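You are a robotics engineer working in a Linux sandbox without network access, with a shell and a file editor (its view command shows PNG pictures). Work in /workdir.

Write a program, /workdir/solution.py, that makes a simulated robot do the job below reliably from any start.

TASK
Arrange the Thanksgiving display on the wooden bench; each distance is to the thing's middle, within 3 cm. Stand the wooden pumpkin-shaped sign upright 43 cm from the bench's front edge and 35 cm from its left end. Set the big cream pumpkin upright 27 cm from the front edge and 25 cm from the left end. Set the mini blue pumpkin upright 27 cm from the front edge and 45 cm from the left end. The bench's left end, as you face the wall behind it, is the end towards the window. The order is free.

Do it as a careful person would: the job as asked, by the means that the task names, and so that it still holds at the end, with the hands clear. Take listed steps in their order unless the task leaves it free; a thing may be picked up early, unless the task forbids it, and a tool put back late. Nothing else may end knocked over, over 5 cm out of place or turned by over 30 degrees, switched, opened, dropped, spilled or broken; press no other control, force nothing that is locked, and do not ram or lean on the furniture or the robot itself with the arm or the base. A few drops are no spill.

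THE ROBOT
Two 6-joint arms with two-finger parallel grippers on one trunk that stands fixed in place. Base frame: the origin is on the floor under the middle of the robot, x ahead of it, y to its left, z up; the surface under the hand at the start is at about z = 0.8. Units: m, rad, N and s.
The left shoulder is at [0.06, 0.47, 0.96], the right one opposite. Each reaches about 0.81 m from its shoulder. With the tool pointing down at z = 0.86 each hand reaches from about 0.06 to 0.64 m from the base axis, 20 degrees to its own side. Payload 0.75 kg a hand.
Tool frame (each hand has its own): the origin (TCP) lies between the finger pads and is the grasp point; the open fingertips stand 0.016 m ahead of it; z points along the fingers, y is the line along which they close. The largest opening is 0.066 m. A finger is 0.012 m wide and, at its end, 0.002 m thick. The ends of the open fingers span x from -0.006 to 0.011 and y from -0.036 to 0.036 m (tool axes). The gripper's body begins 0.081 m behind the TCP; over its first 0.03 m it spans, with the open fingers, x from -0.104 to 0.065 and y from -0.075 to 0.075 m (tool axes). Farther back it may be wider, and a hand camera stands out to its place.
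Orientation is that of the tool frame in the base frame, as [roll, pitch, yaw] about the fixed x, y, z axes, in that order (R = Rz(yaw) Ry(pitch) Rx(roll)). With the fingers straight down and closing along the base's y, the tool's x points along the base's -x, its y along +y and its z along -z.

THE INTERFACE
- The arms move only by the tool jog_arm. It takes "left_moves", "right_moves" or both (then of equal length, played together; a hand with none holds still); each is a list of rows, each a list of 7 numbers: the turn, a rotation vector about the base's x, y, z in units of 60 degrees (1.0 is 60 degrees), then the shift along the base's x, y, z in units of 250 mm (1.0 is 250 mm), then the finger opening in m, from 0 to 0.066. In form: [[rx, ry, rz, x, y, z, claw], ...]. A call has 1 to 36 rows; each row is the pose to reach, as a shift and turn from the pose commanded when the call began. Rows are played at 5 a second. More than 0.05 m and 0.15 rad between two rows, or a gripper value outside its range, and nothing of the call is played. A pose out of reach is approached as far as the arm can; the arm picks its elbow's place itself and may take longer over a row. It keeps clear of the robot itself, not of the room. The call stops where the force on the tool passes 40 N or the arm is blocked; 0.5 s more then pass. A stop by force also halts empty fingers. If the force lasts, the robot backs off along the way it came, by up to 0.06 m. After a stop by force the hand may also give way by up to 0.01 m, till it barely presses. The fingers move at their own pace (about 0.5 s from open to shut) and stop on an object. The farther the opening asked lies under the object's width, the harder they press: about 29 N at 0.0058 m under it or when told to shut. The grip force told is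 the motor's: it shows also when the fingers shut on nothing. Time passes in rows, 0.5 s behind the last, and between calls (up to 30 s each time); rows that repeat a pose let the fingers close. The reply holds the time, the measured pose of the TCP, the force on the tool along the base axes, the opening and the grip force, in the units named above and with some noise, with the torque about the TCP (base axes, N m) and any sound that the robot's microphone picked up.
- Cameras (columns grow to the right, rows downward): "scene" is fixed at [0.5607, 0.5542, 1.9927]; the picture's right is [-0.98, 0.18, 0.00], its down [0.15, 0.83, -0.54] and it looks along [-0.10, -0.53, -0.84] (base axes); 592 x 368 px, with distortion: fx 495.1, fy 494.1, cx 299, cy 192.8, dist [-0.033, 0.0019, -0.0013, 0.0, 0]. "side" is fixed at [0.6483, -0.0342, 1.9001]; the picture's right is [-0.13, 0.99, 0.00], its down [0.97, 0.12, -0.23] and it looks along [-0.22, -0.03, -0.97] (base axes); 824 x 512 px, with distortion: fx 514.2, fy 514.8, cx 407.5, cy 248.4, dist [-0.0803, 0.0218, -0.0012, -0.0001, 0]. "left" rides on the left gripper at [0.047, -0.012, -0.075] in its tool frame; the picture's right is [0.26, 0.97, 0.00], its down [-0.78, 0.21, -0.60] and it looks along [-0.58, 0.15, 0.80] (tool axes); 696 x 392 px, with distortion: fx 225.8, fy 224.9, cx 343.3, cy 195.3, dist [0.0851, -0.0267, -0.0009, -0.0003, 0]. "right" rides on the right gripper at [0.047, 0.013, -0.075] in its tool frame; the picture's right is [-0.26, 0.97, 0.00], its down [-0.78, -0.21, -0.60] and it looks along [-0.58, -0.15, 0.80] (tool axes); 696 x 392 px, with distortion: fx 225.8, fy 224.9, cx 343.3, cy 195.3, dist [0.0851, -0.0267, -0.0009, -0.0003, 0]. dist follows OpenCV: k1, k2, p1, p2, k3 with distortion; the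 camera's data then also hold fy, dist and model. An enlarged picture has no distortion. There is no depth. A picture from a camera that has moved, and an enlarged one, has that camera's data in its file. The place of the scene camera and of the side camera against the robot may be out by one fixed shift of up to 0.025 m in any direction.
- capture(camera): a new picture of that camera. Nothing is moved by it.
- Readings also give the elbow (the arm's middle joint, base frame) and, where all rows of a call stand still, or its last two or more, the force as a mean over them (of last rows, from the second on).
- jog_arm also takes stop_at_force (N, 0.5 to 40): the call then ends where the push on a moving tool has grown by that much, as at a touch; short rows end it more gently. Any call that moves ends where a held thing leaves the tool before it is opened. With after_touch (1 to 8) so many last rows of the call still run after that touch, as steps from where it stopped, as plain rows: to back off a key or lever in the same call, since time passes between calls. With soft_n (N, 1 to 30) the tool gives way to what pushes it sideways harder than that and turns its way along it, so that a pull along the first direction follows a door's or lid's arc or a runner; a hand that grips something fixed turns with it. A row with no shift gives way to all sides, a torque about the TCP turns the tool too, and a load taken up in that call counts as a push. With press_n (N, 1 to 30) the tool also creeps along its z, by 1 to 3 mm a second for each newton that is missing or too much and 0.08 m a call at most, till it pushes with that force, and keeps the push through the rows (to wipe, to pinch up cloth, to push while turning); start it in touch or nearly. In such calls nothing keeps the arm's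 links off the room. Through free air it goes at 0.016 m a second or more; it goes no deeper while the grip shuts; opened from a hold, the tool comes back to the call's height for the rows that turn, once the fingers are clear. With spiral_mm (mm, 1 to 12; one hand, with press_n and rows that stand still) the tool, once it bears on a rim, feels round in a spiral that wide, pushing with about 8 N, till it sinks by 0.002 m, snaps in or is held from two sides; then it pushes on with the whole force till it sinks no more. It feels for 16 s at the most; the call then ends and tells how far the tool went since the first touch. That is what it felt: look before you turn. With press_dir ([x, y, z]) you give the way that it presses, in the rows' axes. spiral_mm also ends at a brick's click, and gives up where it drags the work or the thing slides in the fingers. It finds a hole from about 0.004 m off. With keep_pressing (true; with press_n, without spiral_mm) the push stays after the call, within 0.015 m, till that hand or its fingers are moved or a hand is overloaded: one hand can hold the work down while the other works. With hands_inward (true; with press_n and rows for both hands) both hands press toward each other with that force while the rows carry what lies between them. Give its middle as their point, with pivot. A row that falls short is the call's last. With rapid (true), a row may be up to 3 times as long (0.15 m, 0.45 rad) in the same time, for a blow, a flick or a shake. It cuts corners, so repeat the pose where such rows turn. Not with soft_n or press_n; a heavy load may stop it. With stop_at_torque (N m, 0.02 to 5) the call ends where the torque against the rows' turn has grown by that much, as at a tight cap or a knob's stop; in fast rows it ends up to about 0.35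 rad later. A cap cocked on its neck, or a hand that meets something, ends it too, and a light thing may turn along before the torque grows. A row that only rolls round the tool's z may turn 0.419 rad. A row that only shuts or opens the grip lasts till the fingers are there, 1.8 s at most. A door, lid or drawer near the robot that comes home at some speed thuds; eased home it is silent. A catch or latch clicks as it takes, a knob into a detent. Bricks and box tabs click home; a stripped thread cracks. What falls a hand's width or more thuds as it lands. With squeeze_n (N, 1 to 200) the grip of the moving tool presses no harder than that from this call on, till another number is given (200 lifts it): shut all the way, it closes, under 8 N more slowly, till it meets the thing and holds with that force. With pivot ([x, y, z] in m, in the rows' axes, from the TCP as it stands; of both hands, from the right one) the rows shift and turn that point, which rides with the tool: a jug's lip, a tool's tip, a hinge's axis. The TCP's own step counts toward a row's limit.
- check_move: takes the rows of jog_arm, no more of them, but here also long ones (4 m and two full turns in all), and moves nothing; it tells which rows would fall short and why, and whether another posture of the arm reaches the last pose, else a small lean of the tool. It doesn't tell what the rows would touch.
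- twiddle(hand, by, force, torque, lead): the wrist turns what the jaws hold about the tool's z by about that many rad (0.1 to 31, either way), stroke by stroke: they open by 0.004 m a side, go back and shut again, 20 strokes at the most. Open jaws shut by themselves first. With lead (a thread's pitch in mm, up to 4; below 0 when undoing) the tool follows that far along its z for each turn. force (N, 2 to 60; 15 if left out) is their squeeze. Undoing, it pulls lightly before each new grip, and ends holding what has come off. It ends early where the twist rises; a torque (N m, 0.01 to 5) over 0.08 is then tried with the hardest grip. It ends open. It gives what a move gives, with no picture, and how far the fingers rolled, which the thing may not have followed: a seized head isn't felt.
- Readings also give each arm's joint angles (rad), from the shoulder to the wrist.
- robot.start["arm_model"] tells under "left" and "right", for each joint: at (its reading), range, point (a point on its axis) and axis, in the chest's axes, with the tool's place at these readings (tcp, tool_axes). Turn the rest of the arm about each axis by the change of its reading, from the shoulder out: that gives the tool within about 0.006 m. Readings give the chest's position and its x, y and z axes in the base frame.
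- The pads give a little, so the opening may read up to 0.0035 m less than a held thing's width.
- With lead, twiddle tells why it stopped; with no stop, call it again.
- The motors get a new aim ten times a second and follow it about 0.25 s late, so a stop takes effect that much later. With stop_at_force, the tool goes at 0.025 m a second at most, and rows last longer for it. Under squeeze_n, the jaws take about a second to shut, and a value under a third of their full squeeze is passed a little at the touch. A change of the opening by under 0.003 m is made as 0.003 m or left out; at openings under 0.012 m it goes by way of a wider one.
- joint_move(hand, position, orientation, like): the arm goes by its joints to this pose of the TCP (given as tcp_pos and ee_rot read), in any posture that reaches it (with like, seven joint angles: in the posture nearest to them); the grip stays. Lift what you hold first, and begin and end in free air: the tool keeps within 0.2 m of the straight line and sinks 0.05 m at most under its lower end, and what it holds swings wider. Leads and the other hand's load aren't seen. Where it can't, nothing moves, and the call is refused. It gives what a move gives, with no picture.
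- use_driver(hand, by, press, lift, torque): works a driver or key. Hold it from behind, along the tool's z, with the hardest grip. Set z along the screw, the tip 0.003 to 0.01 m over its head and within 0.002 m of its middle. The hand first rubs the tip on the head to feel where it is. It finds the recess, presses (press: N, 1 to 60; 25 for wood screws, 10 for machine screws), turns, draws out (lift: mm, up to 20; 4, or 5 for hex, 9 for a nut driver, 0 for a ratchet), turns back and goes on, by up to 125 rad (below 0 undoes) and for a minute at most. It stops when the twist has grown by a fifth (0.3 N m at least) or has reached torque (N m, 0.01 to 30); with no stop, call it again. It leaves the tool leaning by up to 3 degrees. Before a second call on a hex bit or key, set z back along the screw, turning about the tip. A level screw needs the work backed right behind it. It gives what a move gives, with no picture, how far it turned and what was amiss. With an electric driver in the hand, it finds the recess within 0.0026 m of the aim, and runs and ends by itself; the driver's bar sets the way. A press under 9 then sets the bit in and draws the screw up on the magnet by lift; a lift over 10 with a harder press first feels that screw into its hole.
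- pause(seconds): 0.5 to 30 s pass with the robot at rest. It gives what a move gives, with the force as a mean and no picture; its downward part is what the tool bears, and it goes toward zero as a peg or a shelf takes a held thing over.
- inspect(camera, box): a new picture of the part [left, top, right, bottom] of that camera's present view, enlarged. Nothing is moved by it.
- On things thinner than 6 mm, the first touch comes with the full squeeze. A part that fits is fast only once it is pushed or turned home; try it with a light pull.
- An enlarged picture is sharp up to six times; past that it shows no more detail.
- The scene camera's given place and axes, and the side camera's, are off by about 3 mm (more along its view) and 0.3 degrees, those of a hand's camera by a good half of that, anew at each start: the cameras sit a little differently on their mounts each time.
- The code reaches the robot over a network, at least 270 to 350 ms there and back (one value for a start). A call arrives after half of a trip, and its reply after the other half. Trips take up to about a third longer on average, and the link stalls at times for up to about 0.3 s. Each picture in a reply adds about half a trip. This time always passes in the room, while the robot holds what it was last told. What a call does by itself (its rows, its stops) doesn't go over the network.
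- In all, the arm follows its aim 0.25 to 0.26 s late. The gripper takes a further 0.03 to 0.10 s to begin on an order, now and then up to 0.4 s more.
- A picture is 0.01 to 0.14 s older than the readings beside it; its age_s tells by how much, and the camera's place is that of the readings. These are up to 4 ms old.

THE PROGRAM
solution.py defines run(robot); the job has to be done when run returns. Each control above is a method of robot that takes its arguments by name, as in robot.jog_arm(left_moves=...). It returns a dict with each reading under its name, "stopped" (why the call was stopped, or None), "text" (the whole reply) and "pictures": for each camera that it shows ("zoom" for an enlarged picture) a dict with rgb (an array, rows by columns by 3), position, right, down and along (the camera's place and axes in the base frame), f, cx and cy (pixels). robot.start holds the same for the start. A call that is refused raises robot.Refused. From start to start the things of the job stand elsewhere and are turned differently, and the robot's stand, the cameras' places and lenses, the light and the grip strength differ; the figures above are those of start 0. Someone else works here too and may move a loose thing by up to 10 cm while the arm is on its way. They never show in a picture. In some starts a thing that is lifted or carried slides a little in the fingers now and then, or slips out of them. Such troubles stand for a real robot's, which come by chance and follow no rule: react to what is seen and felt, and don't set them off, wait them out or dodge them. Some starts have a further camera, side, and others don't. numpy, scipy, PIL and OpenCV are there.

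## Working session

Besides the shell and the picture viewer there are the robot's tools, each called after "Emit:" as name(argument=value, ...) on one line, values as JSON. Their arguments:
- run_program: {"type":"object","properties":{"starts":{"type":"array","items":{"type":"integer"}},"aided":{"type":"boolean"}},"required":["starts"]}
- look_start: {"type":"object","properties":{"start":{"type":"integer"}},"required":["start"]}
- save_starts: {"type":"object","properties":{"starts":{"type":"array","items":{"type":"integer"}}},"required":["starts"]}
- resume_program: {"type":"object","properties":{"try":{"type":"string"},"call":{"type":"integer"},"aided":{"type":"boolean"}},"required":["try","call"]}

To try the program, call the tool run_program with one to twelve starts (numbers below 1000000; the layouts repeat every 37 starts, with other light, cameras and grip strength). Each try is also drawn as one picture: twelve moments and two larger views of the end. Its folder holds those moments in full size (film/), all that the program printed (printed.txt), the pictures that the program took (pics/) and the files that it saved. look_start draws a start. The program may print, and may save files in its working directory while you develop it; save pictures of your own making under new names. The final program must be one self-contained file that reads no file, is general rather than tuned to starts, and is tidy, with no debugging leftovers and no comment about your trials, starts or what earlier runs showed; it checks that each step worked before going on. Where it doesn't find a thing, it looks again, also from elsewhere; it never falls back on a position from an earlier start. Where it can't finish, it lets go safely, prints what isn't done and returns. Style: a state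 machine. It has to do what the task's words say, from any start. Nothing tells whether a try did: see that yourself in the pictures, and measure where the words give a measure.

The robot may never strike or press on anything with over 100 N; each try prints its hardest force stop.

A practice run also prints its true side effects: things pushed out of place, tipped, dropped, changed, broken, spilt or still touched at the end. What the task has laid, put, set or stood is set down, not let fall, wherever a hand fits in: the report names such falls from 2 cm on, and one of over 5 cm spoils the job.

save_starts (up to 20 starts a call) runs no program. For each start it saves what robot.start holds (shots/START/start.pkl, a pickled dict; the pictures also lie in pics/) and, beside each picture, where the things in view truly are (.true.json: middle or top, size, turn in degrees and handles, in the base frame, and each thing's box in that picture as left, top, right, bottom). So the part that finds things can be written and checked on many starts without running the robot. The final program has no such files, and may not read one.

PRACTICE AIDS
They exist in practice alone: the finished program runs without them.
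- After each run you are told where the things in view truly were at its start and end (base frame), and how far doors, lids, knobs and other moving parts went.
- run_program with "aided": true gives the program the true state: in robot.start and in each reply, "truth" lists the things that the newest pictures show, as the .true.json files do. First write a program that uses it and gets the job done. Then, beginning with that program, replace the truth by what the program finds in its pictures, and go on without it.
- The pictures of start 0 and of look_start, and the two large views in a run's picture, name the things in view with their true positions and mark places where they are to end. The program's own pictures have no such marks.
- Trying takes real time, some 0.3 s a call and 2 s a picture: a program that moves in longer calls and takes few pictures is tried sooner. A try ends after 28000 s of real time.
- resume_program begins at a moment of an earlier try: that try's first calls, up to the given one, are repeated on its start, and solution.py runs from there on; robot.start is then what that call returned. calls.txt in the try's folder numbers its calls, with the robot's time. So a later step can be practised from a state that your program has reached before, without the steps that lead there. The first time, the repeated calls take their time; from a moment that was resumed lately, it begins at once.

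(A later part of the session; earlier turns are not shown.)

```bash
cd /workdir && cat src/f_job.py dev/trace.py dev/sum.py dev/v.sh dev/probe.py
```

```text
# ----------------------------------------------------------------------- state machine

class Job:
    """Each state does one step, checks it, and returns the next state."""
    GOOD_ENOUGH = 0.014  # a thing measured farther than this from its place is moved again
    LIFT = 0.014  # things are carried so low that a slip does no harm
    LEG = 0.06  # a load is measured again after this much of its route
    LEAN = np.radians(2.5)
    MAX_TRIES = 16
    # Places (x, y) with azimuth and pitch from which the left hand's camera overlooks the bench.
    LOOKOUTS = [((0.24, 0.2), -15, 90), ((0.36, 0.15), -25, 72), ((0.2, 0.36), -30, 90), ((0.52, 0.12), -30, 60)]

    def __init__(self, robot):
        self.link = Link(robot)
        self.arms = [Arm(self.link, side) for side in ("left", "right")]
        self.things = [Thing(name, SHAPES[name]) for name in PLACES]
        self.eyes = Eyes(self.link, self.arms, self.things)
        self.plan = self.guide = None
        self.legs = 0  # legs of the route that may still be tried

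    def run(self):
        state = self.survey
        while state:
            state = state()

    # Steps that several states share.

    def holding(self):
        low, high = self.plan.thing.shape.grips.held
        return low < self.plan.arm.opening < high

    def lookouts(self, arm):
        """Brings the hand to one lookout after the other."""
        arm.grip(OPEN, 0.4)
        for (x, y), azimuth, pitch in self.LOOKOUTS:
            place = np.array([x, y * arm.outward, CLEAR_HEIGHT + 0.02])
            if arm.swing(Pose.pointing(place, azimuth * arm.outward, pitch)):
                yield

    def load_secure(self):
        return self.holding() and self.guide.look_at_load()

    def touches_down(self):
        self.guide.look_at_load()
        return self.guide.load.place[2] < TOP + 0.004

    def steer(self, pose, within):
        """Brings the held thing upright to the pose, going by the cameras; false if the hold is lost."""
        for _ in range(4):
            now = self.guide.load
            if np.linalg.norm(now.place - pose.place) < within and now.tilt < self.LEAN:
                break
            self.plan.arm.line(self.guide.aim(pose), 0.04)
            if not self.load_secure():
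                return False
        return True

    # The states.

    def survey(self):
        """Finds the bench's edges, and from them where each thing belongs."""
        left, right = self.arms
        right.swing(right.rest)
        for count in (2, len(self.LOOKOUTS)):
            views = [self.eyes.hand_view(left) for _ in islice(self.lookouts(left), count)]
            left.swing(left.rest)
            if self.eyes.survey(views):
                for thing in self.things:
                    from_front, from_left = PLACES[thing.name]
                    thing.goal = self.eyes.bench.outer(np.array([[from_front, -from_left, 0.0]]))[0]
                return self.inspect
        return self.finish

    def inspect(self):
        """Measures all things with both hands out of the way."""
        self.eyes.look()
        return self.choose if all(thing.seen for thing in self.things) else self.search

    def search(self):
        """Looks with the hands' cameras for what the fixed ones do not show."""
        for arm in self.arms:
            if not all(thing.seen for thing in self.things):
                for _ in self.lookouts(arm):
                    self.eyes.look_from(arm)
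                    if all(thing.seen for thing in self.things):
                        break
                arm.swing(arm.rest)
        return self.choose

    def choose(self):
        """Plans the next move; if the things block each other, one is moved aside."""
        due = [thing for thing in self.things
               if thing.seen and thing.miss > self.GOOD_ENOUGH and thing.tries < self.MAX_TRIES]
        for aside in (False, True):
            for thing in due:
                if not (aside and thing.miss < TOLERANCE):
                    self.eyes.study(thing)
                    self.plan = Planner(self.arms, self.eyes.bench, thing, self.things).plan(aside)
                    if self.plan:
                        thing.tries += 1
                        return self.approach
        return self.finish

    def approach(self):
        """Comes down in front of the grip, and turns back if anything was moved meanwhile."""
        arm, thing = self.plan.arm, self.plan.thing
        near = (thing.pose @ self.plan.grip).backed(STAND_OFF)
        arm.grip(thing.shape.grips.wide, 0.4)
        if not arm.swing(arm.above(near)) or self.eyes.look():
            return self.park
        return self.align if arm.line(near, 0.1) and not self.eyes.look() else self.rise

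    def align(self):
        """Closes in on the grip under the hand camera's guidance."""
        arm, thing = self.plan.arm, self.plan.thing
        guide = self.guide = Guide(self.eyes, arm, thing, self.plan.grip)
        if not guide.look_ahead():
            return self.rise
        for back in (0.05, 0.025):
            if not arm.line(guide.aim(thing.pose).backed(back), 0.06) or not guide.look_ahead():
                return self.withdraw
        return self.take if arm.settle(guide.aim(thing.pose), 0.04) else self.withdraw

    def take(self):
        arm, thing, guide = self.plan.arm, self.plan.thing, self.guide
        if not guide.look_ahead():
            return self.withdraw
        if np.linalg.norm(guide.aim(thing.pose).place - arm.tool.place) > 0.003:
            arm.settle(guide.aim(thing.pose), 0.03)
        guide.grip = guide.taken = thing.pose.inverse() @ guide.tool
        arm.grip(thing.shape.grips.tight, 1.2)
        return self.lift if self.holding() else self.release

    def lift(self):
        arm = self.plan.arm
        arm.load = self.plan.thing.shape.mass
        arm.line(arm.tool.shifted(self.LIFT * UP), 0.03)
        self.legs = self.plan.run[-1] // self.LEG + 5
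        return self.carry if self.load_secure() else self.level

    def carry(self):
        """Follows the next leg of the route, as long as the load is secure and its neighbours stay put."""
        plan, guide = self.plan, self.guide
        others = [thing for thing in self.things if thing is not plan.thing]
        route = plan.route.shifted(self.LIFT * UP)
        here = np.argmin(travel(route, guide.load))
        self.legs -= 1
        if self.legs < 0 or not self.steer(route[here], 0.008) or self.eyes.locate(others):
            return self.level
        left = plan.run[-1] - plan.run[here]
        if left > 0.005:
            leg = route[here:np.searchsorted(plan.run, plan.run[here] + left / np.ceil(left / self.LEG)) + 1]
            arrived = plan.arm.join(guide.aim(leg), 0.05) and left <= self.LEG
            if not self.load_secure():
                return self.level
            if not arrived:
                return self.carry
        return self.set_down if self.steer(route[-1].shifted(-0.004 * UP), 0.006) else self.level

    def level(self):
        """After a carry was cut short, brings the load upright over the spot where it is."""
        self.guide.taken = self.guide.grip
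        if self.holding():
            self.steer(self.guide.load.upright().shifted(0.008 * UP), 0.01)
        return self.set_down

    def set_down(self):
        """Lowers the load until the hand falls short of its aim, which shows that the bench bears it."""
        arm = self.plan.arm
        tool, short = arm.tool, 0.0
        for _ in range(8):
            height = arm.tool.place[2] - 0.006
            if not self.holding() or short > 0.016 or short > 0.005 and self.touches_down():
                break
            if arm.line(tool.shifted((height - tool.place[2]) * UP), 0.02):
                short += arm.tool.place[2] - height
            else:
                short = 0.0
        arm.unload(short)
        return self.release

    def release(self):
        thing = self.plan.thing
        thing.pose = self.guide.load.upright()
        self.plan.arm.grip(thing.shape.grips.wide, 1.6)
        return self.withdraw

    def withdraw(self):
        arm = self.plan.arm
        arm.line(arm.tool.backed(STAND_OFF).shifted(0.01 * UP), 0.06)
        return self.rise

    def rise(self):
        arm = self.plan.arm
        arm.line(arm.above(arm.tool), 0.12)
        return self.park

    def park(self):
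        self.plan.arm.swing(self.plan.arm.rest)
        return self.inspect

    def finish(self):
        """Tells what is not done."""
        if self.eyes.bench is None:
            print("Not done: the bench's edges were not found, so nothing was moved.")
            return
        for thing in self.things:
            if not thing.seen:
                print(f"Not done: the {thing.name} was not found standing upright.")
            elif thing.miss > TOLERANCE:
                print(f"Not done: the {thing.name} stands {100 * thing.miss:.0f} cm from its place.")


def run(robot):
    Job(robot).run()


# ---- development tracing
import pickle, time
np.set_printoptions(precision=3,suppress=True,linewidth=220)
KEY={'cream':90,'mini':30,'wooden':0}
def truth_pose(t):
    k=t['name'].split()[0]; yaw=np.radians(t['yaw']+KEY[k]); P=Pose.standing(t['centre'][0],t['centre'][1],yaw)
    return P.shifted(P.axes@[0,.013,0]) if k=='wooden' else P
class Spy:
    def __init__(s,robot):
        s.r=robot; s.start=robot.start; s.Refused=robot.Refused; s.T={}; s.log=[]; s.jogs=[]; s.last=robot.start; s.tag=''; s.n=0; s.shown={}; s.note(robot.start); s.job=None
    def note(s,r):
        for t in r.get('truth') or []:
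            k=t['name'].split()[0]
            if (k in KEY and t['centre'][0]<.8) or k=='decorating': s.T[k]=t
    def diff(s):
        o=''
        for k in KEY:
            if k in s.T:
                t=s.T[k]; v=np.r_[t['centre'],t['yaw']/1000,t['tilt']/1000]
                if k not in s.shown or np.abs(v-s.shown[k]).max()>.0015:
                    s.shown[k]=v; o+=f" [{k} {np.array(t['centre'])} y{t['yaw']:.0f} t{t['tilt']:.0f}]"
        return o
    def jog_arm(s,**kw):
        r=s.r.jog_arm(**kw); s.n+=1; s.last=r; s.note(r); h=list(kw)[0][:-6]
        s.jogs.append(dict(n=s.n,tag=s.tag,side=h,rows=kw[h+'_moves'],r={k:v for k,v in r.items() if k not in('pictures','truth')},truth=dict(s.T),thing=s.job.plan.thing.name if s.job and s.job.plan else None))
        extra=[l for l in r['text'].split('\n') if l and not l.startswith(('left','right','chest','time','stop'))]
        print(f"{s.n} {r['time_s']:.0f}s {s.tag} {h[0].upper()}",np.array(r[h+'_tcp_pos']),f"w{r[h+'_grip_width']*1e3:.1f} F{np.linalg.norm(r[h+'_wrist_force']):.0f} Fz{r[h+'_wrist_force'][2]:.0f}",(r['stopped'] or '')[:90],extra or '',s.diff())
        return r
    def keep(s,r,cam,key):
        s.n+=1; s.note(r); d=s.diff()
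        if d: print(f'{s.n}    pic {cam}',d)
        s.log.append(dict(n=s.n,tag=s.tag,cam=cam,zoom=key=='zoom',pic=r['pictures'][key],truth=dict(s.T),last={k:v for k,v in s.last.items() if k not in('pictures','truth')},
            thing=s.job.plan.thing.name if s.job and s.job.plan else None)); return r
    def capture(s,camera): return s.keep(s.r.capture(camera=camera),camera,camera)
    def inspect(s,camera,box): return s.keep(s.r.inspect(camera=camera,box=box),camera,'zoom')
def vs(spy,thing,pose):
    k=thing.name.split()[0]
    if k not in spy.T: return ''
    t=spy.T[k]; tp=truth_pose(t); dz=t['centre'][2]-{'cream':.856,'mini':.830,'wooden':.922}[k]
    mid=pose.outer(thing.shape.middle[None])[0]-tp.outer(thing.shape.middle[None])[0]-dz*UP
    return f"est-true {np.round(mid*1e3).astype(int)} yaw {np.degrees(wrap(pose.yaw-tp.yaw)):.0f} z {(pose.place[2]-TOP)*1e3:.0f}/{dz*1e3:.0f} tilt {np.degrees(pose.tilt):.0f}/{t['tilt']:.0f}"
_support=support; SUP=[]
def support(o):
    SUP.append(_support(o)); return SUP[-1]
def hook(cls,name,after):
    f=getattr(cls,name)
    def g(self,*a,**k):
        r=f(self,*a,**k); after(self,r,*a); return r
    setattr(cls,name,g)
def err(g): return f"E {np.round(g.shift*1e3).astype(int)} {np.round(np.degrees(Rotation.from_matrix(g.tool.axes@g.arm.tool.axes.T).as_rotvec()),1)}"
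hook(Guide,'look_ahead',lambda g,r: print('     ahead',r,f'{max(SUP[-3:]):.2f}',err(g),vs(g.eyes.link.robot,g.thing,g.thing.pose),'off',np.round(g.arm.tool.inner(g.aim(g.thing.pose).place)*1e3,1)))
hook(Guide,'look_at_load',lambda g,r: print('     load',f'{max(SUP[-4:-1]):.2f} {SUP[-1]:.2f}',err(g),vs(g.eyes.link.robot,g.thing,g.load),'grip',np.round(g.grip.place*1e3).astype(int),f'slid {np.linalg.norm(g.grip.place-g.taken.place)*1e3:.0f}','' if r else 'INSECURE'))
def looked(e,r,*a):
    print('     look',r,' | '.join(f"{t.name[0]} {'' if t.seen else 'UNSEEN'} {vs(e.link.robot,t,t.pose)[9:].split(' z')[0] if t.pose else ''}" for t in e.things))
hook(Eyes,'locate',lambda e,r,*a: (r or e.link.robot.tag=='inspect' or not all(t.seen for t in e.things)) and looked(e,r)); hook(Eyes,'look_from',looked)
hook(Eyes,'study',lambda e,r,t: print('     study',t.name,f'{SUP[-1]:.2f}',vs(e.link.robot,t,t.pose)))
hook(Eyes,'survey',lambda e,r,*a: print('     survey',r,r and (e.bench.place[:2],round(np.degrees(e.bench.yaw),1)),e.link.robot.T.get('decorating',{}).get('centre',[0,0])[1]+1.01))
def run(robot):
    spy=Spy(robot)
    if NO_SIDE: spy.start={**spy.start,'pictures':{k:v for k,v in spy.start['pictures'].items() if k!='side'}}
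    job=Job(spy); spy.job=job
    state=job.survey
    try:
        while state:
            spy.tag=state.__name__; t0=time.process_time()
            if spy.tag=='approach':
                p=job.plan; tools=p.route@p.grip; az=np.degrees(np.arctan2(tools.axes[:,1,1],tools.axes[:,0,1]))-90
                print(f'PLAN {p.thing.name} {p.arm.side} final={np.linalg.norm(p.route[-1].place-p.thing.goal)<.02} pitch {np.degrees(np.arcsin(-tools.axes[0,2,2])):.0f} az {az[0]:.0f}>{az[-1]:.0f} rel {np.degrees(wrap(np.radians(az[0])-p.route[0].yaw)):.0f} D {np.linalg.norm(p.arm.wrist(tools),axis=1).max():.3f} to',p.route[-1].place[:2],f'yaw {np.degrees(p.route[-1].yaw):.0f}')
            state=state()
    finally:
        L=spy.T.get('decorating',{}).get('centre',[0,0])[1]+1.01
        G={'cream':(.47,L-.25),'wooden':(.63,L-.35),'mini':(.47,L-.45)}
        print(' '*2500)
        print('END',' '.join(f"{k} {np.round((np.array(spy.T[k]['centre'][:2])-G[k])*1e3).astype(int)} t{spy.T[k]['tilt']:.0f}" for k in G if k in spy.T),'tries',[t.tries for t in job.things])
        pickle.dump(({k:v for k,v in spy.start.items() if k not in('pictures','truth')},spy.jogs),open('jogs.pkl','wb'))
        if SAVE_LOG: pickle.dump(spy.log,open('log.pkl','wb'))
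SAVE_LOG=True
NO_SIDE=False
import sys,re,glob,numpy as np
# one line for each plan of the runs:  sum.py PREFIX
for d in sorted(glob.glob(f'/workdir/runs/{sys.argv[1]}*'),key=lambda d:int(d.split('start')[1])):
    L=[l for l in open(d+'/printed.txt').read().split('\n') if l.strip()]
    print(d.split('/')[-1],[l.strip() for l in L if l.strip().startswith(('END','Not done','Trace'))], re.findall(r'\d+s',''.join(l for l in L if re.match(r'\d+ \d+s',l))[-200:])[-1:])
    parts=re.split(r'\nPLAN ','\n'.join(L))[1:]
    for p in parts:
        h=p.split('\n')[0]; tags=[t for t in re.findall(r'\n\d+ \d+s (\w+) ',p)]
        ws=[float(w) for w in re.findall(r's (?:take|lift|carry|level|set_down) .*? w([\d.]+)',p)]
        loads=re.findall(r'load ([\d.]+) ([\d.]+) .*?est-true \[(.*?)\] yaw (\S+) z (\S+)/(\S+) tilt (\S+)/(\S+)',p)
        why=('' if 'set_down' in tags else ' ENDS@'+([t for t in tags if t not in('rise','park','withdraw','release','search')] or ['-'])[-1])+(' LEVEL' if 'level' in tags else '')+(' MOVED' if 'look True' in p else '')+(' UNSEEN' if re.search('[cw] UNSEEN',p) else '')+(' AHEADFAIL' if 'ahead False' in p else '')+(' SLIP' if 'held thing left' in p else '')+(' FORCE' if 'passed its limit' in p else '')+(' BLOCK' if 'block' in p else '')+(' INSECURE' if 'INSECURE' in p else '')+(' SEARCH' if 'search' in tags else '')
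        if len(sys.argv)>2 and not why: continue
        s=''
        if loads:
            z=[float(l[5]) for l in loads]; ez=[float(l[4])-float(l[5]) for l in loads]
            s=f" z {min(z[1:-1] or z):.0f}..{max(z):.0f} dz {min(ez):.0f}..{max(ez):.0f} tilt {max(float(l[7]) for l in loads):.0f}/{loads[-1][7]} sup {min(float(l[0]) for l in loads):.2f} {min(float(l[1]) for l in loads):.2f} slid {max(int(x) for x in re.findall(r'slid (\d+)',p) or [0])} n{len(loads)}"
        F=max([int(f) for f in re.findall(r' F(\d+)',p)] or [0]); w=[x for x in ws if x<ws[0]+1 or 1]
        h=re.sub(r' (pumpkin|sign)| to \[.*?\]|final=|pitch ','',h).replace('True','fin').replace('False','RELAY')
        print('   ',h,f"w{ws[-1]:.0f}" if ws else '',f'F{F}',s,why)
#!/bin/bash
# compact view of a run's log: v.sh RUN [from] [to]
grep -v '^ *$' /workdir/runs/$1/printed.txt | sed -e "s/\['stops so far[^]]*\]//" -e 's/est-true //' -e 's/  */ /g' -e 's/\[ /[/g' -e 's/ \]/]/g' -e 's/0\.\([0-9][0-9][0-9]\)/.\1/g' | grep -v -e ' park ' -e ' rise ' -e '^ look False' | sed -n "${2:-1},${3:-400}p" | cut -c1-170

np.set_printoptions(precision=1,suppress=True,linewidth=200)
def run(robot):
    link=Link(robot); arm=Arm(link,'right')
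    def step(name,dq=None,shift=None,n=6):
        t=arm.tool; q=arm.joints(t); t=t.shifted(.035*UP); qq=arm.joints(t); k=np.linspace(0,1,n+1)[1:]
        if dq is not None:
            P=arm.tool_at(qq+k[:,None]*np.r_[dq,0,0,0]); sh=(P.backed(.2).place-t.backed(.2).place)
        else: sh=k[:,None]*shift
        rows=np.c_[np.zeros((n,3)),sh/.25,np.zeros(n)]
        z=arm.tool.place[2]; link.jog('right',rows); r=link.reading; F=np.array(r['right_wrist_force']); u=unit((arm.tool.place-arm.shoulder)*[1,1,0])
        print(name,'dq',np.round((arm.joints(arm.tool)-q)[[0,1,2,4]]*1e3),'z',round(arm.tool.place[2]*1e3),'Fr,Ft,Fz',np.array([F@u,F@np.cross(UP,u),F[2]]),'|F|',round(np.linalg.norm(F)),(r['stopped'] or '')[:20],r['text'][-75:].split('\n')[-1][:18] if r['stopped'] else '')
        if r['stopped']: link.jog('right',np.array([[0,0,0,0,0,k*.05/.25,0] for k in(.3,.6,1)]))
    step('up',shift=.03*UP)
    for s in(-1,1,1,-1): step(f'sh{s}',dq=[0,s*.05,0])
    for s in(-1,1,1,-1): step(f'el{s}',dq=[0,0,s*.05])
    for s in(-1,1): step(f'az{s}',dq=[s*.05,0,0])
    u=unit((arm.tool.place-arm.shoulder)*[1,1,0])
    for n in(24,8,3):
        for s in(-1,1,1,-1): step(f'rad{s} n{n}',shift=s*.02*u,n=n)
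```

```bash
cd /workdir && python3 dev/sum.py 017 | cut -c1-200; ls runs | tail -30
```

```text
017_start0 ['END cream [-4  1] t0 wooden [ 0 -1] t1 mini [1 4] t0 tries [2, 3, 1]'] ['582s']
    cream left fin 54 az -54>-59 rel -10 D 0.546 yaw -49  F19   ENDS@align MOVED AHEADFAIL
    cream left fin 63 az -46>-46 rel 0 D 0.521 yaw -46 w12 F13  z 14..16 dz -2..-1 tilt 1/1 sup 0.50 0.49 slid 4 n8 
    wooden right RELAY 44 az 24>24 rel 24 D 0.522 yaw 0 w22 F11  z 11..15 dz 0..2 tilt 1/1 sup 0.45 0.62 slid 2 n8 
    wooden left fin 26 az -43>-33 rel -42 D 0.554 yaw 9 w22 F26  z 1..20 dz -3..2 tilt 2/1 sup 0.34 0.58 slid 2 n17  FORCE
    wooden left fin 26 az -35>-30 rel -42 D 0.557 yaw 12 w22 F27  z 7..30 dz -3..-1 tilt 2/0 sup 0.39 0.52 slid 3 n7 
    mini right fin 63 az -10>0 rel -10 D 0.511 yaw 10 w56 F19  z 13..15 dz -1..0 tilt 1/0 sup 0.67 0.00 slid 1 n7 
017_start2 ['END cream [-3  4] t0 wooden [ 1 -7] t1 mini [-3 -1] t0 tries [1, 3, 1]'] ['573s']
    cream left fin 63 az -27>-32 rel 0 D 0.500 yaw -32 w12 F13  z 14..16 dz -3..0 tilt 1/0 sup 0.55 0.46 slid 3 n5 
    wooden right RELAY 38 az 21>46 rel 21 D 0.533 yaw 25 w22 F30  z 0..17 dz -3..151 tilt 2/1 sup 0.46 0.29 slid 66 n24  LEVEL FORCE INSECURE
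    wooden left fin 20 az -23>-28 rel -40 D 0.543 yaw 12 w22 F37  z 0..14 dz -2..128 tilt 2/2 sup 0.24 0.14 slid 59 n24  LEVEL MOVED FORCE INSECURE
    wooden left fin 26 az -25>-30 rel -42 D 0.555 yaw 12 w22 F24  z 5..25 dz -4..-1 tilt 1/0 sup 0.35 0.43 slid 2 n11  FORCE
    mini right fin 63 az -0>-0 rel 0 D 0.497 yaw -0 w56 F15  z 14..16 dz 0..1 tilt 1/1 sup 0.64 0.00 slid 0 n4 
017_start5 ['END cream [-14   4] t0 wooden [6 0] t1 mini [-2  1] t0 tries [1, 2, 2]'] ['467s']
    cream right fin 45 az -1>49 rel -180 D 0.538 yaw -131 w9 F15  z 5..17 dz -4..1 tilt 13/13 sup 0.35 0.47 slid 13 n10  INSECURE
    wooden right fin 26 az -42>18 rel -42 D 0.558 yaw 60 w21 F16  z 10..16 dz -2..0 tilt 5/3 sup 0.25 0.50 slid 3 n7  INSECURE
    wooden right fin 26 az -18>22 rel -42 D 0.555 yaw 64 w22 F20  z 13..17 dz -2..0 tilt 3/0 sup 0.31 0.43 slid 2 n9 
    mini right fin 72 az 50>55 rel 50 D 0.480 yaw 5  F12   ENDS@approach MOVED
    mini right fin 72 az 60>55 rel 60 D 0.480 yaw -5 w56 F12  z 11..16 dz 0..2 tilt 1/1 sup 0.56 0.48 slid 2 n8 
017_start7 ['END cream [-2  3] t0 wooden [ 3 -2] t1 mini [-7  2] t0 tries [4, 1, 1]'] ['478s']
    cream right RELAY 63 az -253>-253 rel -0 D 0.449 yaw 107 w0 F13  z 10..14 dz 1..2 tilt 0/0 sup 0.51 0.37 slid 1 n2  SLIP
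    cream left fin 54 az -49>-54 rel -180 D 0.528 yaw 126 w0 F18  z 8..8 dz 1..1 tilt 1/1 sup 0.55 0.41 slid 2 n1  SLIP
    cream left fin 54 az -43>-38 rel -180 D 0.505 yaw 142  F20   ENDS@approach MOVED
    cream left fin 54 az -50>-55 rel 180 D 0.516 yaw 125 w12 F15  z 12..17 dz -1..0 tilt 1/0 sup 0.49 0.40 slid 2 n5 
    wooden right fin 32 az -32>28 rel -33 D 0.558 yaw 60 w22 F26  z 9..13 dz -1..3 tilt 5/2 sup 0.36 0.55 slid 4 n11 
    mini right fin 72 az 60>55 rel 60 D 0.471 yaw -5 w56 F13  z 10..17 dz 0..1 tilt 2/2 sup 0.57 0.00 slid 2 n8 
017_start15 ['END cream [-2  1] t0 wooden [3 1] t1 mini [-6 -2] t0 tries [2, 1, 1]'] ['414s']
    cream right fin 45 az -257>58 rel 170 D 0.536 yaw -112 w4 F12  z 10..16 dz -17..1 tilt 19/19 sup 0.34 0.34 slid 20 n5  MOVED INSECURE
    cream left fin 54 az -94>-69 rel 0 D 0.529 yaw -69 w12 F16  z 14..17 dz -2..0 tilt 0/0 sup 0.51 0.52 slid 2 n6 
    wooden right fin 26 az -42>18 rel -42 D 0.558 yaw 60 w22 F18  z 11..19 dz -4..2 tilt 2/1 sup 0.46 0.54 slid 5 n10 
    mini right fin 72 az 60>60 rel 60 D 0.482 yaw 0 w57 F12  z 12..16 dz 0..1 tilt 1/1 sup 0.56 0.00 slid 2 n7 
017_start35 ['Not done: the wooden sign stands 7 cm from its place.', 'Not done: the mini pumpkin stands 13 cm from its place.', 'END cream [-2  2] t0 wooden [-26 -71] t1 mini [-133    0] t0 tries [2,
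    cream left fin 63 az 18>3 rel 0 D 0.497 yaw 3 w0 F15  z 13..14 dz -1..-1 tilt 2/2 sup 0.55 0.45 slid 3 n2  SLIP
    cream left fin 63 az 9>-1 rel 0 D 0.494 yaw -1 w12 F13  z 14..15 dz -2..-1 tilt 2/0 sup 0.57 0.42 slid 2 n4 
    wooden right RELAY 26 az 31>31 rel 31 D 0.563 yaw 0 w18 F34  z 1..16 dz -3..121 tilt 3/0 sup 0.38 0.24 slid 60 n23  LEVEL FORCE INSECURE
    wooden left fin 20 az -41>-26 rel -40 D 0.572 yaw 14  F17   ENDS@approach AHEADFAIL
    wooden left fin 20 az -41>-26 rel -40 D 0.572 yaw 14  F17   ENDS@approach AHEADFAIL
    wooden left fin 20 az -41>-26 rel -40 D 0.571 yaw 14  F18   ENDS@approach AHEADFAIL
    wooden left fin 20 az -41>-26 rel -40 D 0.572 yaw 14  F17   ENDS@approach AHEADFAIL
    wooden left fin 20 az -41>-26 rel -40 D 0.572 yaw 14  F16   ENDS@approach AHEADFAIL
    wooden left fin 20 az -41>-26 rel -40 D 0.571 yaw 14  F18   ENDS@approach AHEADFAIL
    wooden left fin 20 az -41>-26 rel -40 D 0.571 yaw 14  F17   ENDS@approach AHEADFAIL
    wooden left fin 20 az -41>-26 rel -40 D 0.571 yaw 14  F18   ENDS@approach AHEADFAIL
    wooden left fin 20 az -41>-26 rel -40 D 0.572 yaw 14  F17   ENDS@approach AHEADFAIL
    wooden left fin 20 az -41>-26 rel -40 D 0.572 yaw 14  F18   ENDS@approach AHEADFAIL
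    wooden left fin 20 az -41>-26 rel -40 D 0.571 yaw 14  F17   ENDS@align AHEADFAIL
    wooden left fin 20 az -41>-26 rel -40 D 0.572 yaw 14  F17   ENDS@approach AHEADFAIL
    wooden left fin 20 az -41>-26 rel -40 D 0.572 yaw 14  F17   ENDS@approach AHEADFAIL
    wooden left fin 20 az -41>-26 rel -40 D 0.571 yaw 14  F18   ENDS@approach AHEADFAIL
    wooden left fin 20 az -41>-26 rel -40 D 0.572 yaw 14  F17   ENDS@approach AHEADFAIL
    mini right RELAY 72 az 70>70 rel 70 D 0.449 yaw 0 w55 F10  z 15..16 dz -1..0 tilt 1/1 sup 0.62 0.47 slid 3 n4 
    mini right RELAY 72 az 50>50 rel 50 D 0.425 yaw 0 w57 F14  z 11..17 dz 0..0 tilt 1/1 sup 0.62 0.47 slid 3 n4 
    mini right RELAY 72 az 50>50 rel 50 D 0.426 yaw 0 w56 F11  z 14..15 dz -1..0 tilt 4/4 sup 0.61 0.49 slid 3 n4 
    mini right RELAY 72 az 51>51 rel 50 D 0.425 yaw 1 w55 F7  z 12..16 dz 0..1 tilt 1/0 sup 0.62 0.51 slid 3 n4 
    mini right RELAY 72 az 51>51 rel 50 D 0.425 yaw 1 w55 F14  z 13..16 dz -1..1 tilt 1/0 sup 0.61 0.46 slid 3 n4 
    mini right RELAY 72 az 51>51 rel 50 D 0.425 yaw 1 w56 F7  z 12..15 dz 0..1 tilt 1/1 sup 0.62 0.51 slid 3 n4 
    mini right RELAY 72 az 51>51 rel 50 D 0.424 yaw 1 w55 F9  z 14..15 dz -1..0 tilt 0/0 sup 0.60 0.49 slid 3 n4 
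    mini right RELAY 72 az 51>51 rel 50 D 0.425 yaw 1 w55 F9  z 12..15 dz 0..1 tilt 1/0 sup 0.63 0.49 slid 3 n4 
    mini right RELAY 72 az 51>51 rel 50 D 0.424 yaw 1 w55 F9  z 13..14 dz 0..1 tilt 1/0 sup 0.60 0.49 slid 3 n4 
    mini right RELAY 72 az 51>51 rel 50 D 0.425 yaw 1 w55 F9  z 12..15 dz 0..1 tilt 1/0 sup 0.62 0.51 slid 1 n4 
    mini right RELAY 72 az 51>51 rel 50 D 0.426 yaw 1 w55 F10  z 13..15 dz 0..1 tilt 0/0 sup 0.60 0.45 slid 3 n4 
    mini right RELAY 72 az 51>51 rel 50 D 0.425 yaw 1 w54 F10  z 12..16 dz 0..1 tilt 1/0 sup 0.61 0.49 slid 2 n4 
    mini right RELAY 72 az 51>51 rel 50 D 0.424 yaw 1 w54 F10  z 14..15 dz -1..1 tilt 1/0 sup 0.58 0.47 slid 1 n4 
    mini right RELAY 72 az 52>52 rel 50 D 0.425 yaw 2 w54 F11  z 11..16 dz 0..1 tilt 1/0 sup 0.61 0.49 slid 3 n4 
    mini right RELAY 72 az 52>52 rel 50 D 0.426 yaw 2 w53 F11  z 13..16 dz 0..1 tilt 1/0 sup 0.59 0.48 slid 3 n4 
    mini right RELAY 72 az 52>52 rel 50 D 0.425 yaw 2 w53 F9  z 12..16 dz 0..1 tilt 0/0 sup 0.60 0.49 slid 3 n4 
012_start2
012_start3
012_start4
012_start9
013_start2
013_start3
013_start4
013_start9
014_start1
014_start3
014_start4
014_start5
014_start6
014_start7
014_start8
014_start9
015_start5
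016_start0
016_start15
016_start19
016_start2
016_start28
016_start35
017_start0
017_start15
017_start2
017_start35
017_start5
017_start7
018_start2
```

```bash
cd /workdir && dev/v.sh 017_start35 1 140
```

```text
1 pic left [cream [.346 .117 .856] y-68 t0] [mini [.367 -.076 0.83] y-23 t0] [wooden [0.66 -.085 .922] y0 t1]
3 7s survey R [.299 -.559 1.101] w65.9 F1 Fz-0 
4 9s survey L [.322 .147 1.027] w65.9 F1 Fz1 
5 12s survey L [0.24 0.2 1.121] w65.9 F5 Fz-3 
7 15s survey L [.361 0.15 1.116] w65.9 F5 Fz-4 
9 22s survey L [.298 .558 1.105] w65.9 F8 Fz7 
 survey True (array([.205, .372]), np.float64(0.1)) 0.37
 look True c [6 0 0] yaw -22 | w [7 1 0] yaw 0 | m [7 0 0] yaw -7
 study cream pumpkin 0.40 [7 1 0] yaw -4 z -0/0 tilt 0/0
PLAN cream pumpkin left final=True pitch 63 az 18>3 rel 0 D .497 to [.475 .122] yaw 3
16 30s approach L [.298 .559 1.105] w44.0 F4 Fz-2 
17 36s approach L [.318 .111 1.096] w44.0 F15 Fz-9 
20 41s approach L [.319 .107 .985] w44.0 F2 Fz-2 
 ahead True 0.60 E [12 -14 -1] [-1.6 -0.4 -2.5] [7 1 0] yaw -3 z -0/0 tilt 0/0 off [6.4 17. 85.8]
24 46s align L [.324 .126 0.95] w44.0 F10 Fz-5 
 ahead True 0.55 E [11 -14 -1] [-1.6 0.2 -2.8] [7 1 0] yaw -3 z -0/0 tilt 0/0 off [-0.3 -1.8 50.6]
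26 49s align L [.336 .128 .928] w44.0 F4 Fz-0 
 ahead True 0.53 E [9 -15 -1] [-1.8 0.3 -2.9] [7 1 0] yaw -3 z -0/0 tilt 0/0 off [-1.2 0.5 26.4]
28 52s align L [.348 .134 .905] w44.0 F7 Fz0 
 ahead True 0.61 E [8 -14 -1] [-1.8 0.3 -2.8] [7 1 0] yaw -3 z -0/0 tilt 0/0 off [-0.9 -0.6 -0.]
30 55s take L [.347 .133 .906] w11.7 F7 Fz1 [cream [.345 .119 .856] y-69 t0]
31 58s lift L [.346 .134 .919] w11.5 F6 Fz-4 [cream [.345 0.12 .869] y-69 t1]
 load 0.55 0.45 E [10 -14 -1] [-1.8 0.3 -2.8] [8 1 -1] yaw -2 z 13/14 tilt 0/1 grip [2 -1 105] slid 2 
35 63s carry L [.387 .133 .918] w11.5 F10 Fz-4 [cream [.387 .118 .869] y-75 t2]
 load 0.56 0.46 E [10 -13 -1] [-1.8 0.4 -2.8] [8 0 -1] yaw -2 z 12/13 tilt 0/2 grip [2 -1 105] slid 3 
39 68s carry L [.427 .133 .923] w0.0 F7 Fz-1 stopped in row 8 (left hand): the held thing left the tool; the commanded pose is now the [cream [.415 .119 .856] y-80 t0]
40 69s set_down L [.426 .134 .925] w0.0 F11 Fz-7 
41 73s release L [.427 .134 .927] w44.0 F4 Fz-4 
42 77s withdraw L [.386 .121 1.019] w44.0 F13 Fz4 
 study cream pumpkin 0.38 [7 0 0] yaw -1 z -0/0 tilt 0/0
PLAN cream pumpkin left final=True pitch 63 az 9>-1 rel 0 D .494 to [.475 .122] yaw -1
49 91s approach L [0.3 .559 1.103] w44.0 F2 Fz2 
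50 98s approach L [.378 .129 1.095] w44.0 F12 Fz-8 
53 103s approach L [.386 .112 .985] w44.0 F5 Fz-1 
 ahead True 0.60 E [13 -14 1] [-1.2 -0.7 -2.1] [7 0 0] yaw -0 z -0/0 tilt 0/0 off [10.3 17.7 86.1]
57 108s align L [.392 .131 .949] w44.0 F2 Fz-2 
 ahead True 0.58 E [12 -15 1] [-1.1 0.1 -2.4] [7 0 0] yaw 1 z -0/0 tilt 0/0 off [-0.3 -1. 50.7]
59 111s align L [.402 .133 .925] w44.0 F2 Fz-2 
 ahead True 0.53 E [10 -15 1] [-1.3 0.3 -2.4] [7 0 0] yaw 1 z -0/0 tilt 0/0 off [-3.1 -1.1 26.1]
61 114s align L [.418 .135 .904] w44.0 F5 Fz0 
 ahead True 0.58 E [8 -14 1] [-1.5 0.3 -2.3] [7 0 0] yaw 0 z -0/0 tilt 0/0 off [-0.1 0. 0.4]
63 118s take L [.418 .134 .905] w12.2 F8 Fz1 
64 120s lift L [.416 .136 .918] w11.8 F5 Fz-5 [cream [.414 .121 .869] y-79 t1]
 load 0.57 0.43 E [10 -14 0] [-1.6 0.3 -2.3] [8 1 -1] yaw -0 z 12/13 tilt 0/1 grip [4 -1 105] slid 1 
68 126s carry L [0.44 .134 .919] w11.8 F4 Fz-4 [cream [.438 0.12 0.87] y-87 t1]
 load 0.57 0.43 E [11 -14 -1] [-1.5 0.5 -2.3] [8 0 -1] yaw -0 z 13/14 tilt 0/1 grip [4 0 105] slid 1 
72 130s carry L [0.47 .136 .919] w11.8 F5 Fz-5 [cream [.469 .122 .871] y-90 t2]
 load 0.57 0.42 E [11 -14 0] [-1.5 0.5 -2.3] [8 1 -2] yaw -1 z 13/15 tilt 0/2 grip [3 -1 105] slid 2 
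76 134s set_down L [.469 .136 .913] w11.8 F5 Fz-5 [cream [.468 .122 .866] y-90 t2]
77 136s set_down L [0.47 .134 .907] w11.8 F9 Fz-5 [cream [.469 0.12 .859] y-90 t2]
78 138s set_down L [.472 .136 .904] w12.0 F7 Fz-5 [cream [0.47 .121 .856] y-91 t0]
79 141s set_down L [.472 .137 .904] w12.0 F3 Fz-1 
 load 0.57 0.44 E [9 -14 -1] [-1.5 0.6 -2.4] [9 1 -2] yaw -1 z -2/0 tilt 1/0 grip [5 -1 105] slid 1 
83 144s set_down L [0.47 .137 .904] w12.0 F5 Fz-4 [cream [.468 .122 .856] y-90 t1]
84 147s release L [0.47 .137 .905] w44.2 F2 Fz-1 
85 151s withdraw L [.427 .131 .996] w44.2 F13 Fz3 
 study wooden sign 0.54 [7 2 0] yaw 0 z -0/0 tilt 0/1
PLAN wooden sign right final=False pitch 26 az 31>31 rel 31 D .563 to [.505 0.] yaw 0
92 168s approach R [.298 -.559 1.1] w56.0 F4 Fz3 
93 176s approach R [.586 -.106 1.099] w56.0 F5 Fz2 
96 180s approach R [.583 -.103 1.06] w56.0 F1 Fz-0 
 ahead True 0.41 E [11 -8 2] [2.3 1.7 -0.4] [7 1 0] yaw 0 z -0/0 tilt 0/1 off [-0.1 8.7 84.7]
100 184s align R [.606 -.082 1.044] w56.0 F6 Fz-2 
 ahead True 0.43 E [12 -8 1] [3.1 2.3 -0.6] [7 1 0] yaw 0 z -0/0 tilt 0/1 off [0.4 1.6 49.3]
102 187s align R [.624 -.071 1.031] w56.0 F12 Fz-3 
 ahead True 0.43 E [13 -8 1] [4. 4.5 -1.3] [8 1 0] yaw 0 z -0/0 tilt 0/1 off [-1.3 -1.3 24.3]
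104 190s align R [.647 -.062 1.024] w56.0 F6 Fz1 
105 193s align R [.645 -.062 1.019] w56.0 F2 Fz-2 
106 195s align R [.646 -.063 1.021] w56.0 F9 Fz0 
 ahead True 0.46 E [11 -10 0] [4.4 4.7 -1.1] [8 1 0] yaw 0 z -0/0 tilt 0/1 off [-3. 1.3 0.3]
108 197s take R [.646 -.062 1.026] w56.0 F16 Fz2 
109 199s take R [.645 -.059 1.025] w56.0 F2 Fz-1 
110 201s take R [.647 -.061 1.023] w56.0 F5 Fz-0 
111 204s take R [.647 -.062 1.024] w21.3 F6 Fz-0 [wooden [0.66 -.087 .922] y0 t2]
112 207s lift R [.647 -.063 1.03] w21.1 F21 Fz-4 [wooden [.657 -0.09 .928] y-1 t2]
 load 0.39 0.69 E [11 -11 -1] [5.2 5.5 -1.2] [8 1 0] yaw 1 z 5/5 tilt 2/2 grip [-9 2 223] slid 2 
116 210s carry R [.645 -.055 1.04] w21.1 F9 Fz-8 [wooden [.657 -.083 .938] y-1 t1]
 load 0.39 0.70 E [12 -11 -1] [4.7 5. -1.] [7 1 -1] yaw 1 z 15/16 tilt 1/1 grip [-8 4 223] slid 4 
120 214s carry R [.631 -.045 1.025] w21.0 F24 Fz-4 stopped in row 6 (right hand): the force on the tool passed its limit at 40 N (the reading [wooden [.643 -.075 .923] y0
 load 0.38 0.66 E [11 -12 -2] [5. 4.9 -1.8] [7 0 -2] yaw 1 z -1/1 tilt 1/1 grip [-10 2 224] slid 4 
124 218s carry R [.635 -.045 1.036] w21.0 F27 Fz-9 [wooden [.647 -.074 .934] y-1 t0]
 load 0.40 0.71 E [11 -13 -2] [4.3 5.4 -1.8] [7 0 -2] yaw 0 z 10/12 tilt 1/0 grip [-9 2 223] slid 3 
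128 221s carry R [.629 -.043 1.027] w21.0 F19 Fz-4 stopped in row 4 (right hand): the force on the tool passed its limit at 40 N (the reading [wooden [.639 -.072 .925] y-
 load 0.39 0.68 E [11 -14 -3] [3.7 5.8 -2.1] [7 -1 -2] yaw 0 z 1/3 tilt 2/2 grip [-9 1 223] slid 2 
132 224s carry R [0.63 -.042 1.03] w21.0 F4 Fz-2 stopped in row 6 (right hand): the force on the tool passed its limit at 40 N (the reading [wooden [.641 -.071 .928] y-1 
 load 0.38 0.69 E [11 -13 -3] [3.9 5.7 -2.1] [7 0 -2] yaw 0 z 3/5 tilt 2/1 grip [-9 2 223] slid 3 
136 228s carry R [.627 -.038 1.025] w21.0 F9 Fz-2 stopped in row 5 (right hand): the force on the tool passed its limit at 40 N (the reading [wooden [.638 -.069 .924] y-1
 load 0.38 0.68 E [11 -13 -3] [3.6 5.6 -2.7] [7 -1 -2] yaw 1 z -1/2 tilt 2/1 grip [-9 2 223] slid 3 
140 231s carry R [.628 -.041 1.025] w21.0 F4 Fz-1 stopped in row 5 (right hand): the force on the tool passed its limit at 40 N (the reading 
 load 0.40 0.69 E [12 -10 -3] [3.1 4.9 -2.6] [7 -1 -2] yaw -0 z -1/1 tilt 2/1 grip [-9 4 223] slid 5 
144 234s carry R [.626 -.041 1.025] w20.8 F15 Fz-3 stopped in row 5 (right hand): the force on the tool passed its limit at 40 N (the reading 
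 load 0.40 0.65 E [12 -12 -2] [3.8 5.4 -2.7] [8 -1 -2] yaw -0 z -1/1 tilt 1/0 grip [-10 3 224] slid 4 
148 238s carry R [.618 -.037 1.025] w20.8 F24 Fz-2 stopped in row 5 (right hand): the force on the tool passed its limit at 40 N (the reading [wooden [.629 -.065 .922] y0
 load 0.40 0.68 E [12 -12 -2] [4.2 4.8 -2.6] [7 0 -2] yaw -0 z -1/1 tilt 1/0 grip [-9 3 224] slid 4 
152 241s carry R [0.62 -.037 1.033] w19.4 F28 Fz-10 [wooden [.627 -.066 .928] y0 t2]
 load 0.40 0.69 E [9 -13 -3] [4. 6.9 -1.6] [6 0 -1] yaw 0 z 5/6 tilt 3/2 grip [-9 3 224] slid 4 
156 244s carry R [0.62 -.037 1.033] w19.4 F6 Fz-3 stopped in row 3 (right hand): the force on the tool passed its limit at 40 N (the reading 
 load 0.38 0.66 E [10 -12 -3] [3.8 6.5 -1.1] [7 0 -1] yaw 1 z 5/5 tilt 2/3 grip [-7 4 225] slid 6 
160 248s carry R [.619 -.034 1.041] w19.4 F15 Fz-11 [wooden [.629 -.064 .937] y-1 t1]
 load 0.40 0.70 E [10 -12 -4] [3.6 6.4 -1.5] [7 0 -1] yaw 1 z 14/15 tilt 1/0 grip [-7 4 224] slid 5 
164 251s carry R [.614 -.033 1.032] w19.4 F27 Fz-7 stopped in row 4 (right hand): the force on the tool passed its limit at 40 N (the reading [wooden [.622 -.064 .928] y-
 load 0.41 0.70 E [9 -14 -4] [4.2 7.2 -1.7] [6 0 -2] yaw 0 z 4/6 tilt 2/2 grip [-9 3 224] slid 4 
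168 255s carry R [.615 -0.03 1.039] w19.4 F16 Fz-15 [wooden [.626 -0.06 .934] y0 t0]
 load 0.39 0.69 E [9 -14 -5] [4.2 7.3 -1.5] [7 -1 -2] yaw -0 z 10/12 tilt 1/0 grip [-9 3 224] slid 4 
172 258s carry R [.611 -.027 1.035] w19.4 F14 Fz-4 stopped in row 4 (right hand): the force on the tool passed its limit at 40 N (the reading [wooden [0.62 -.057 0.93] y-
 load 0.41 0.70 E [12 -13 -4] [4.1 6. -1.5] [6 -1 -2] yaw 0 z 5/7 tilt 2/1 grip [-7 6 225] slid 7 
176 261s carry R [0.61 -.025 1.037] w19.4 F21 Fz-12 [wooden [.621 -.055 .932] y0 t0]
 load 0.39 0.69 E [11 -12 -4] [3.8 6.3 -1.5] [7 0 -2] yaw -0 z 9/11 tilt 3/0 grip [-7 5 224] slid 6 
180 265s carry R [0.61 -.026 1.037] w19.4 F34 Fz-13 
 load 0.39 0.70 E [10 -14 -5] [4.3 7.4 -1.6] [7 0 -1] yaw -0 z 11/11 tilt 7/1 grip [-9 3 223] slid 4 
184 268s carry R [.609 -.026 1.036] w19.4 F7 Fz-3 stopped in row 3 (right hand): the force on the tool passed its limit at 40 N (the reading [wooden [.619 -.056 .931] y0 
 load 0.40 0.67 E [12 -15 -6] [5. 7.8 -1.8] [8 2 3] yaw -0 z 16/8 tilt 16/1 grip [-9 2 222] slid 3 
188 271s carry R [.606 -.024 1.027] w19.4 F3 Fz-1 stopped in row 5 (right hand): the force on the tool passed its limit at 40 N (the reading [wooden [.616 -.057 .923] y0 
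 load 0.38 0.47 E [16 -13 -13] [7.6 9.7 -3.3] [10 10 20] yaw -1 z 42/1 tilt 35/1 grip [-8 1 209] slid 13 INSECURE
192 275s level R [.599 -0.02 1.03] w19.2 F12 Fz-12 [wooden [.611 -.054 .925] y-1 t2]
 load 0.45 0.25 E [16 -13 -13] [7.8 9.6 -3.4] [1 11 73] yaw -2 z 123/4 tilt 52/2 grip [3 2 152] slid 58 INSECURE
196 278s set_down R [0.6 -0.02 1.029] w19.2 F12 Fz-8 
 load 0.43 0.25 E [16 -13 -13] [7.8 9.6 -3.3] [0 10 74] yaw -2 z 122/2 tilt 52/2 grip [4 2 151] slid 60 INSECURE
200 282s set_down R [.599 -0.02 1.03] w18.4 F11 Fz-9 [wooden [.609 -.053 .922] y0 t0]
 load 0.44 0.24 E [16 -13 -13] [7.9 9.5 -3.3] [3 8 75] yaw -3 z 122/1 tilt 52/0 grip [4 3 153] slid 57 INSECURE
204 286s set_down R [.598 -.019 1.031] w18.2 F12 Fz-6 [wooden [.607 -0.05 .923] y0 t1]
205 287s set_down R [.598 -.019 1.03] w18.2 F11 Fz-8 
206 291s release R [.599 -.019 1.035] w56.3 F5 Fz-4 [wooden [.604 -.051 .922] y-1 t1]
207 295s withdraw R [0.52 -.052 1.09] w56.3 F5 Fz-2 
 study wooden sign 0.51 [7 1 0] yaw 0 z -0/0 tilt 0/1
PLAN wooden sign left final=True pitch 20 az -41>-26 rel -40 D .572 to [.633 .031] yaw 14
215 312s approach L [.299 .558 1.103] w56.2 F2 Fz1 
216 316s approach L [.555 0.39 1.097] w56.2 F17 Fz-7 
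217 321s approach L [.534 .014 1.097] w56.2 F5 Fz-4 
220 325s approach L [.533 .011 1.058] w56.2 F9 Fz-1 
 ahead False 0.29 E [0 0 0] [0. 0. 0.] [7 0 0] yaw 0 z -0/0 tilt 0/1 off [5.7 -1.2 91.1]
 study wooden sign 0.51 [7 1 0] yaw 0 z -0/0 tilt 0/1
PLAN wooden sign left final=True pitch 20 az -41>-26 rel -40 D .572 to [.633 .031] yaw 14
231 344s approach L [.298 .558 1.103] w56.2 F2 Fz-0 
232 348s approach L [.554 .391 1.096] w56.2 F17 Fz-7 
233 353s approach L [.534 .014 1.096] w56.2 F1 Fz-0 
236 357s approach L [.534 .011 1.058] w56.2 F6 Fz-0 
 ahead False 0.29 E [0 0 0] [0. 0. 0.] [7 0 0] yaw 0 z -0/0 tilt 0/1 off [4.8 -1.1 90.8]
 study wooden sign 0.51 [7 1 0] yaw 0 z -0/0 tilt 0/1
PLAN wooden sign left final=True pitch 20 az -41>-26 rel -40 D .571 to [.633 .031] yaw 14
```

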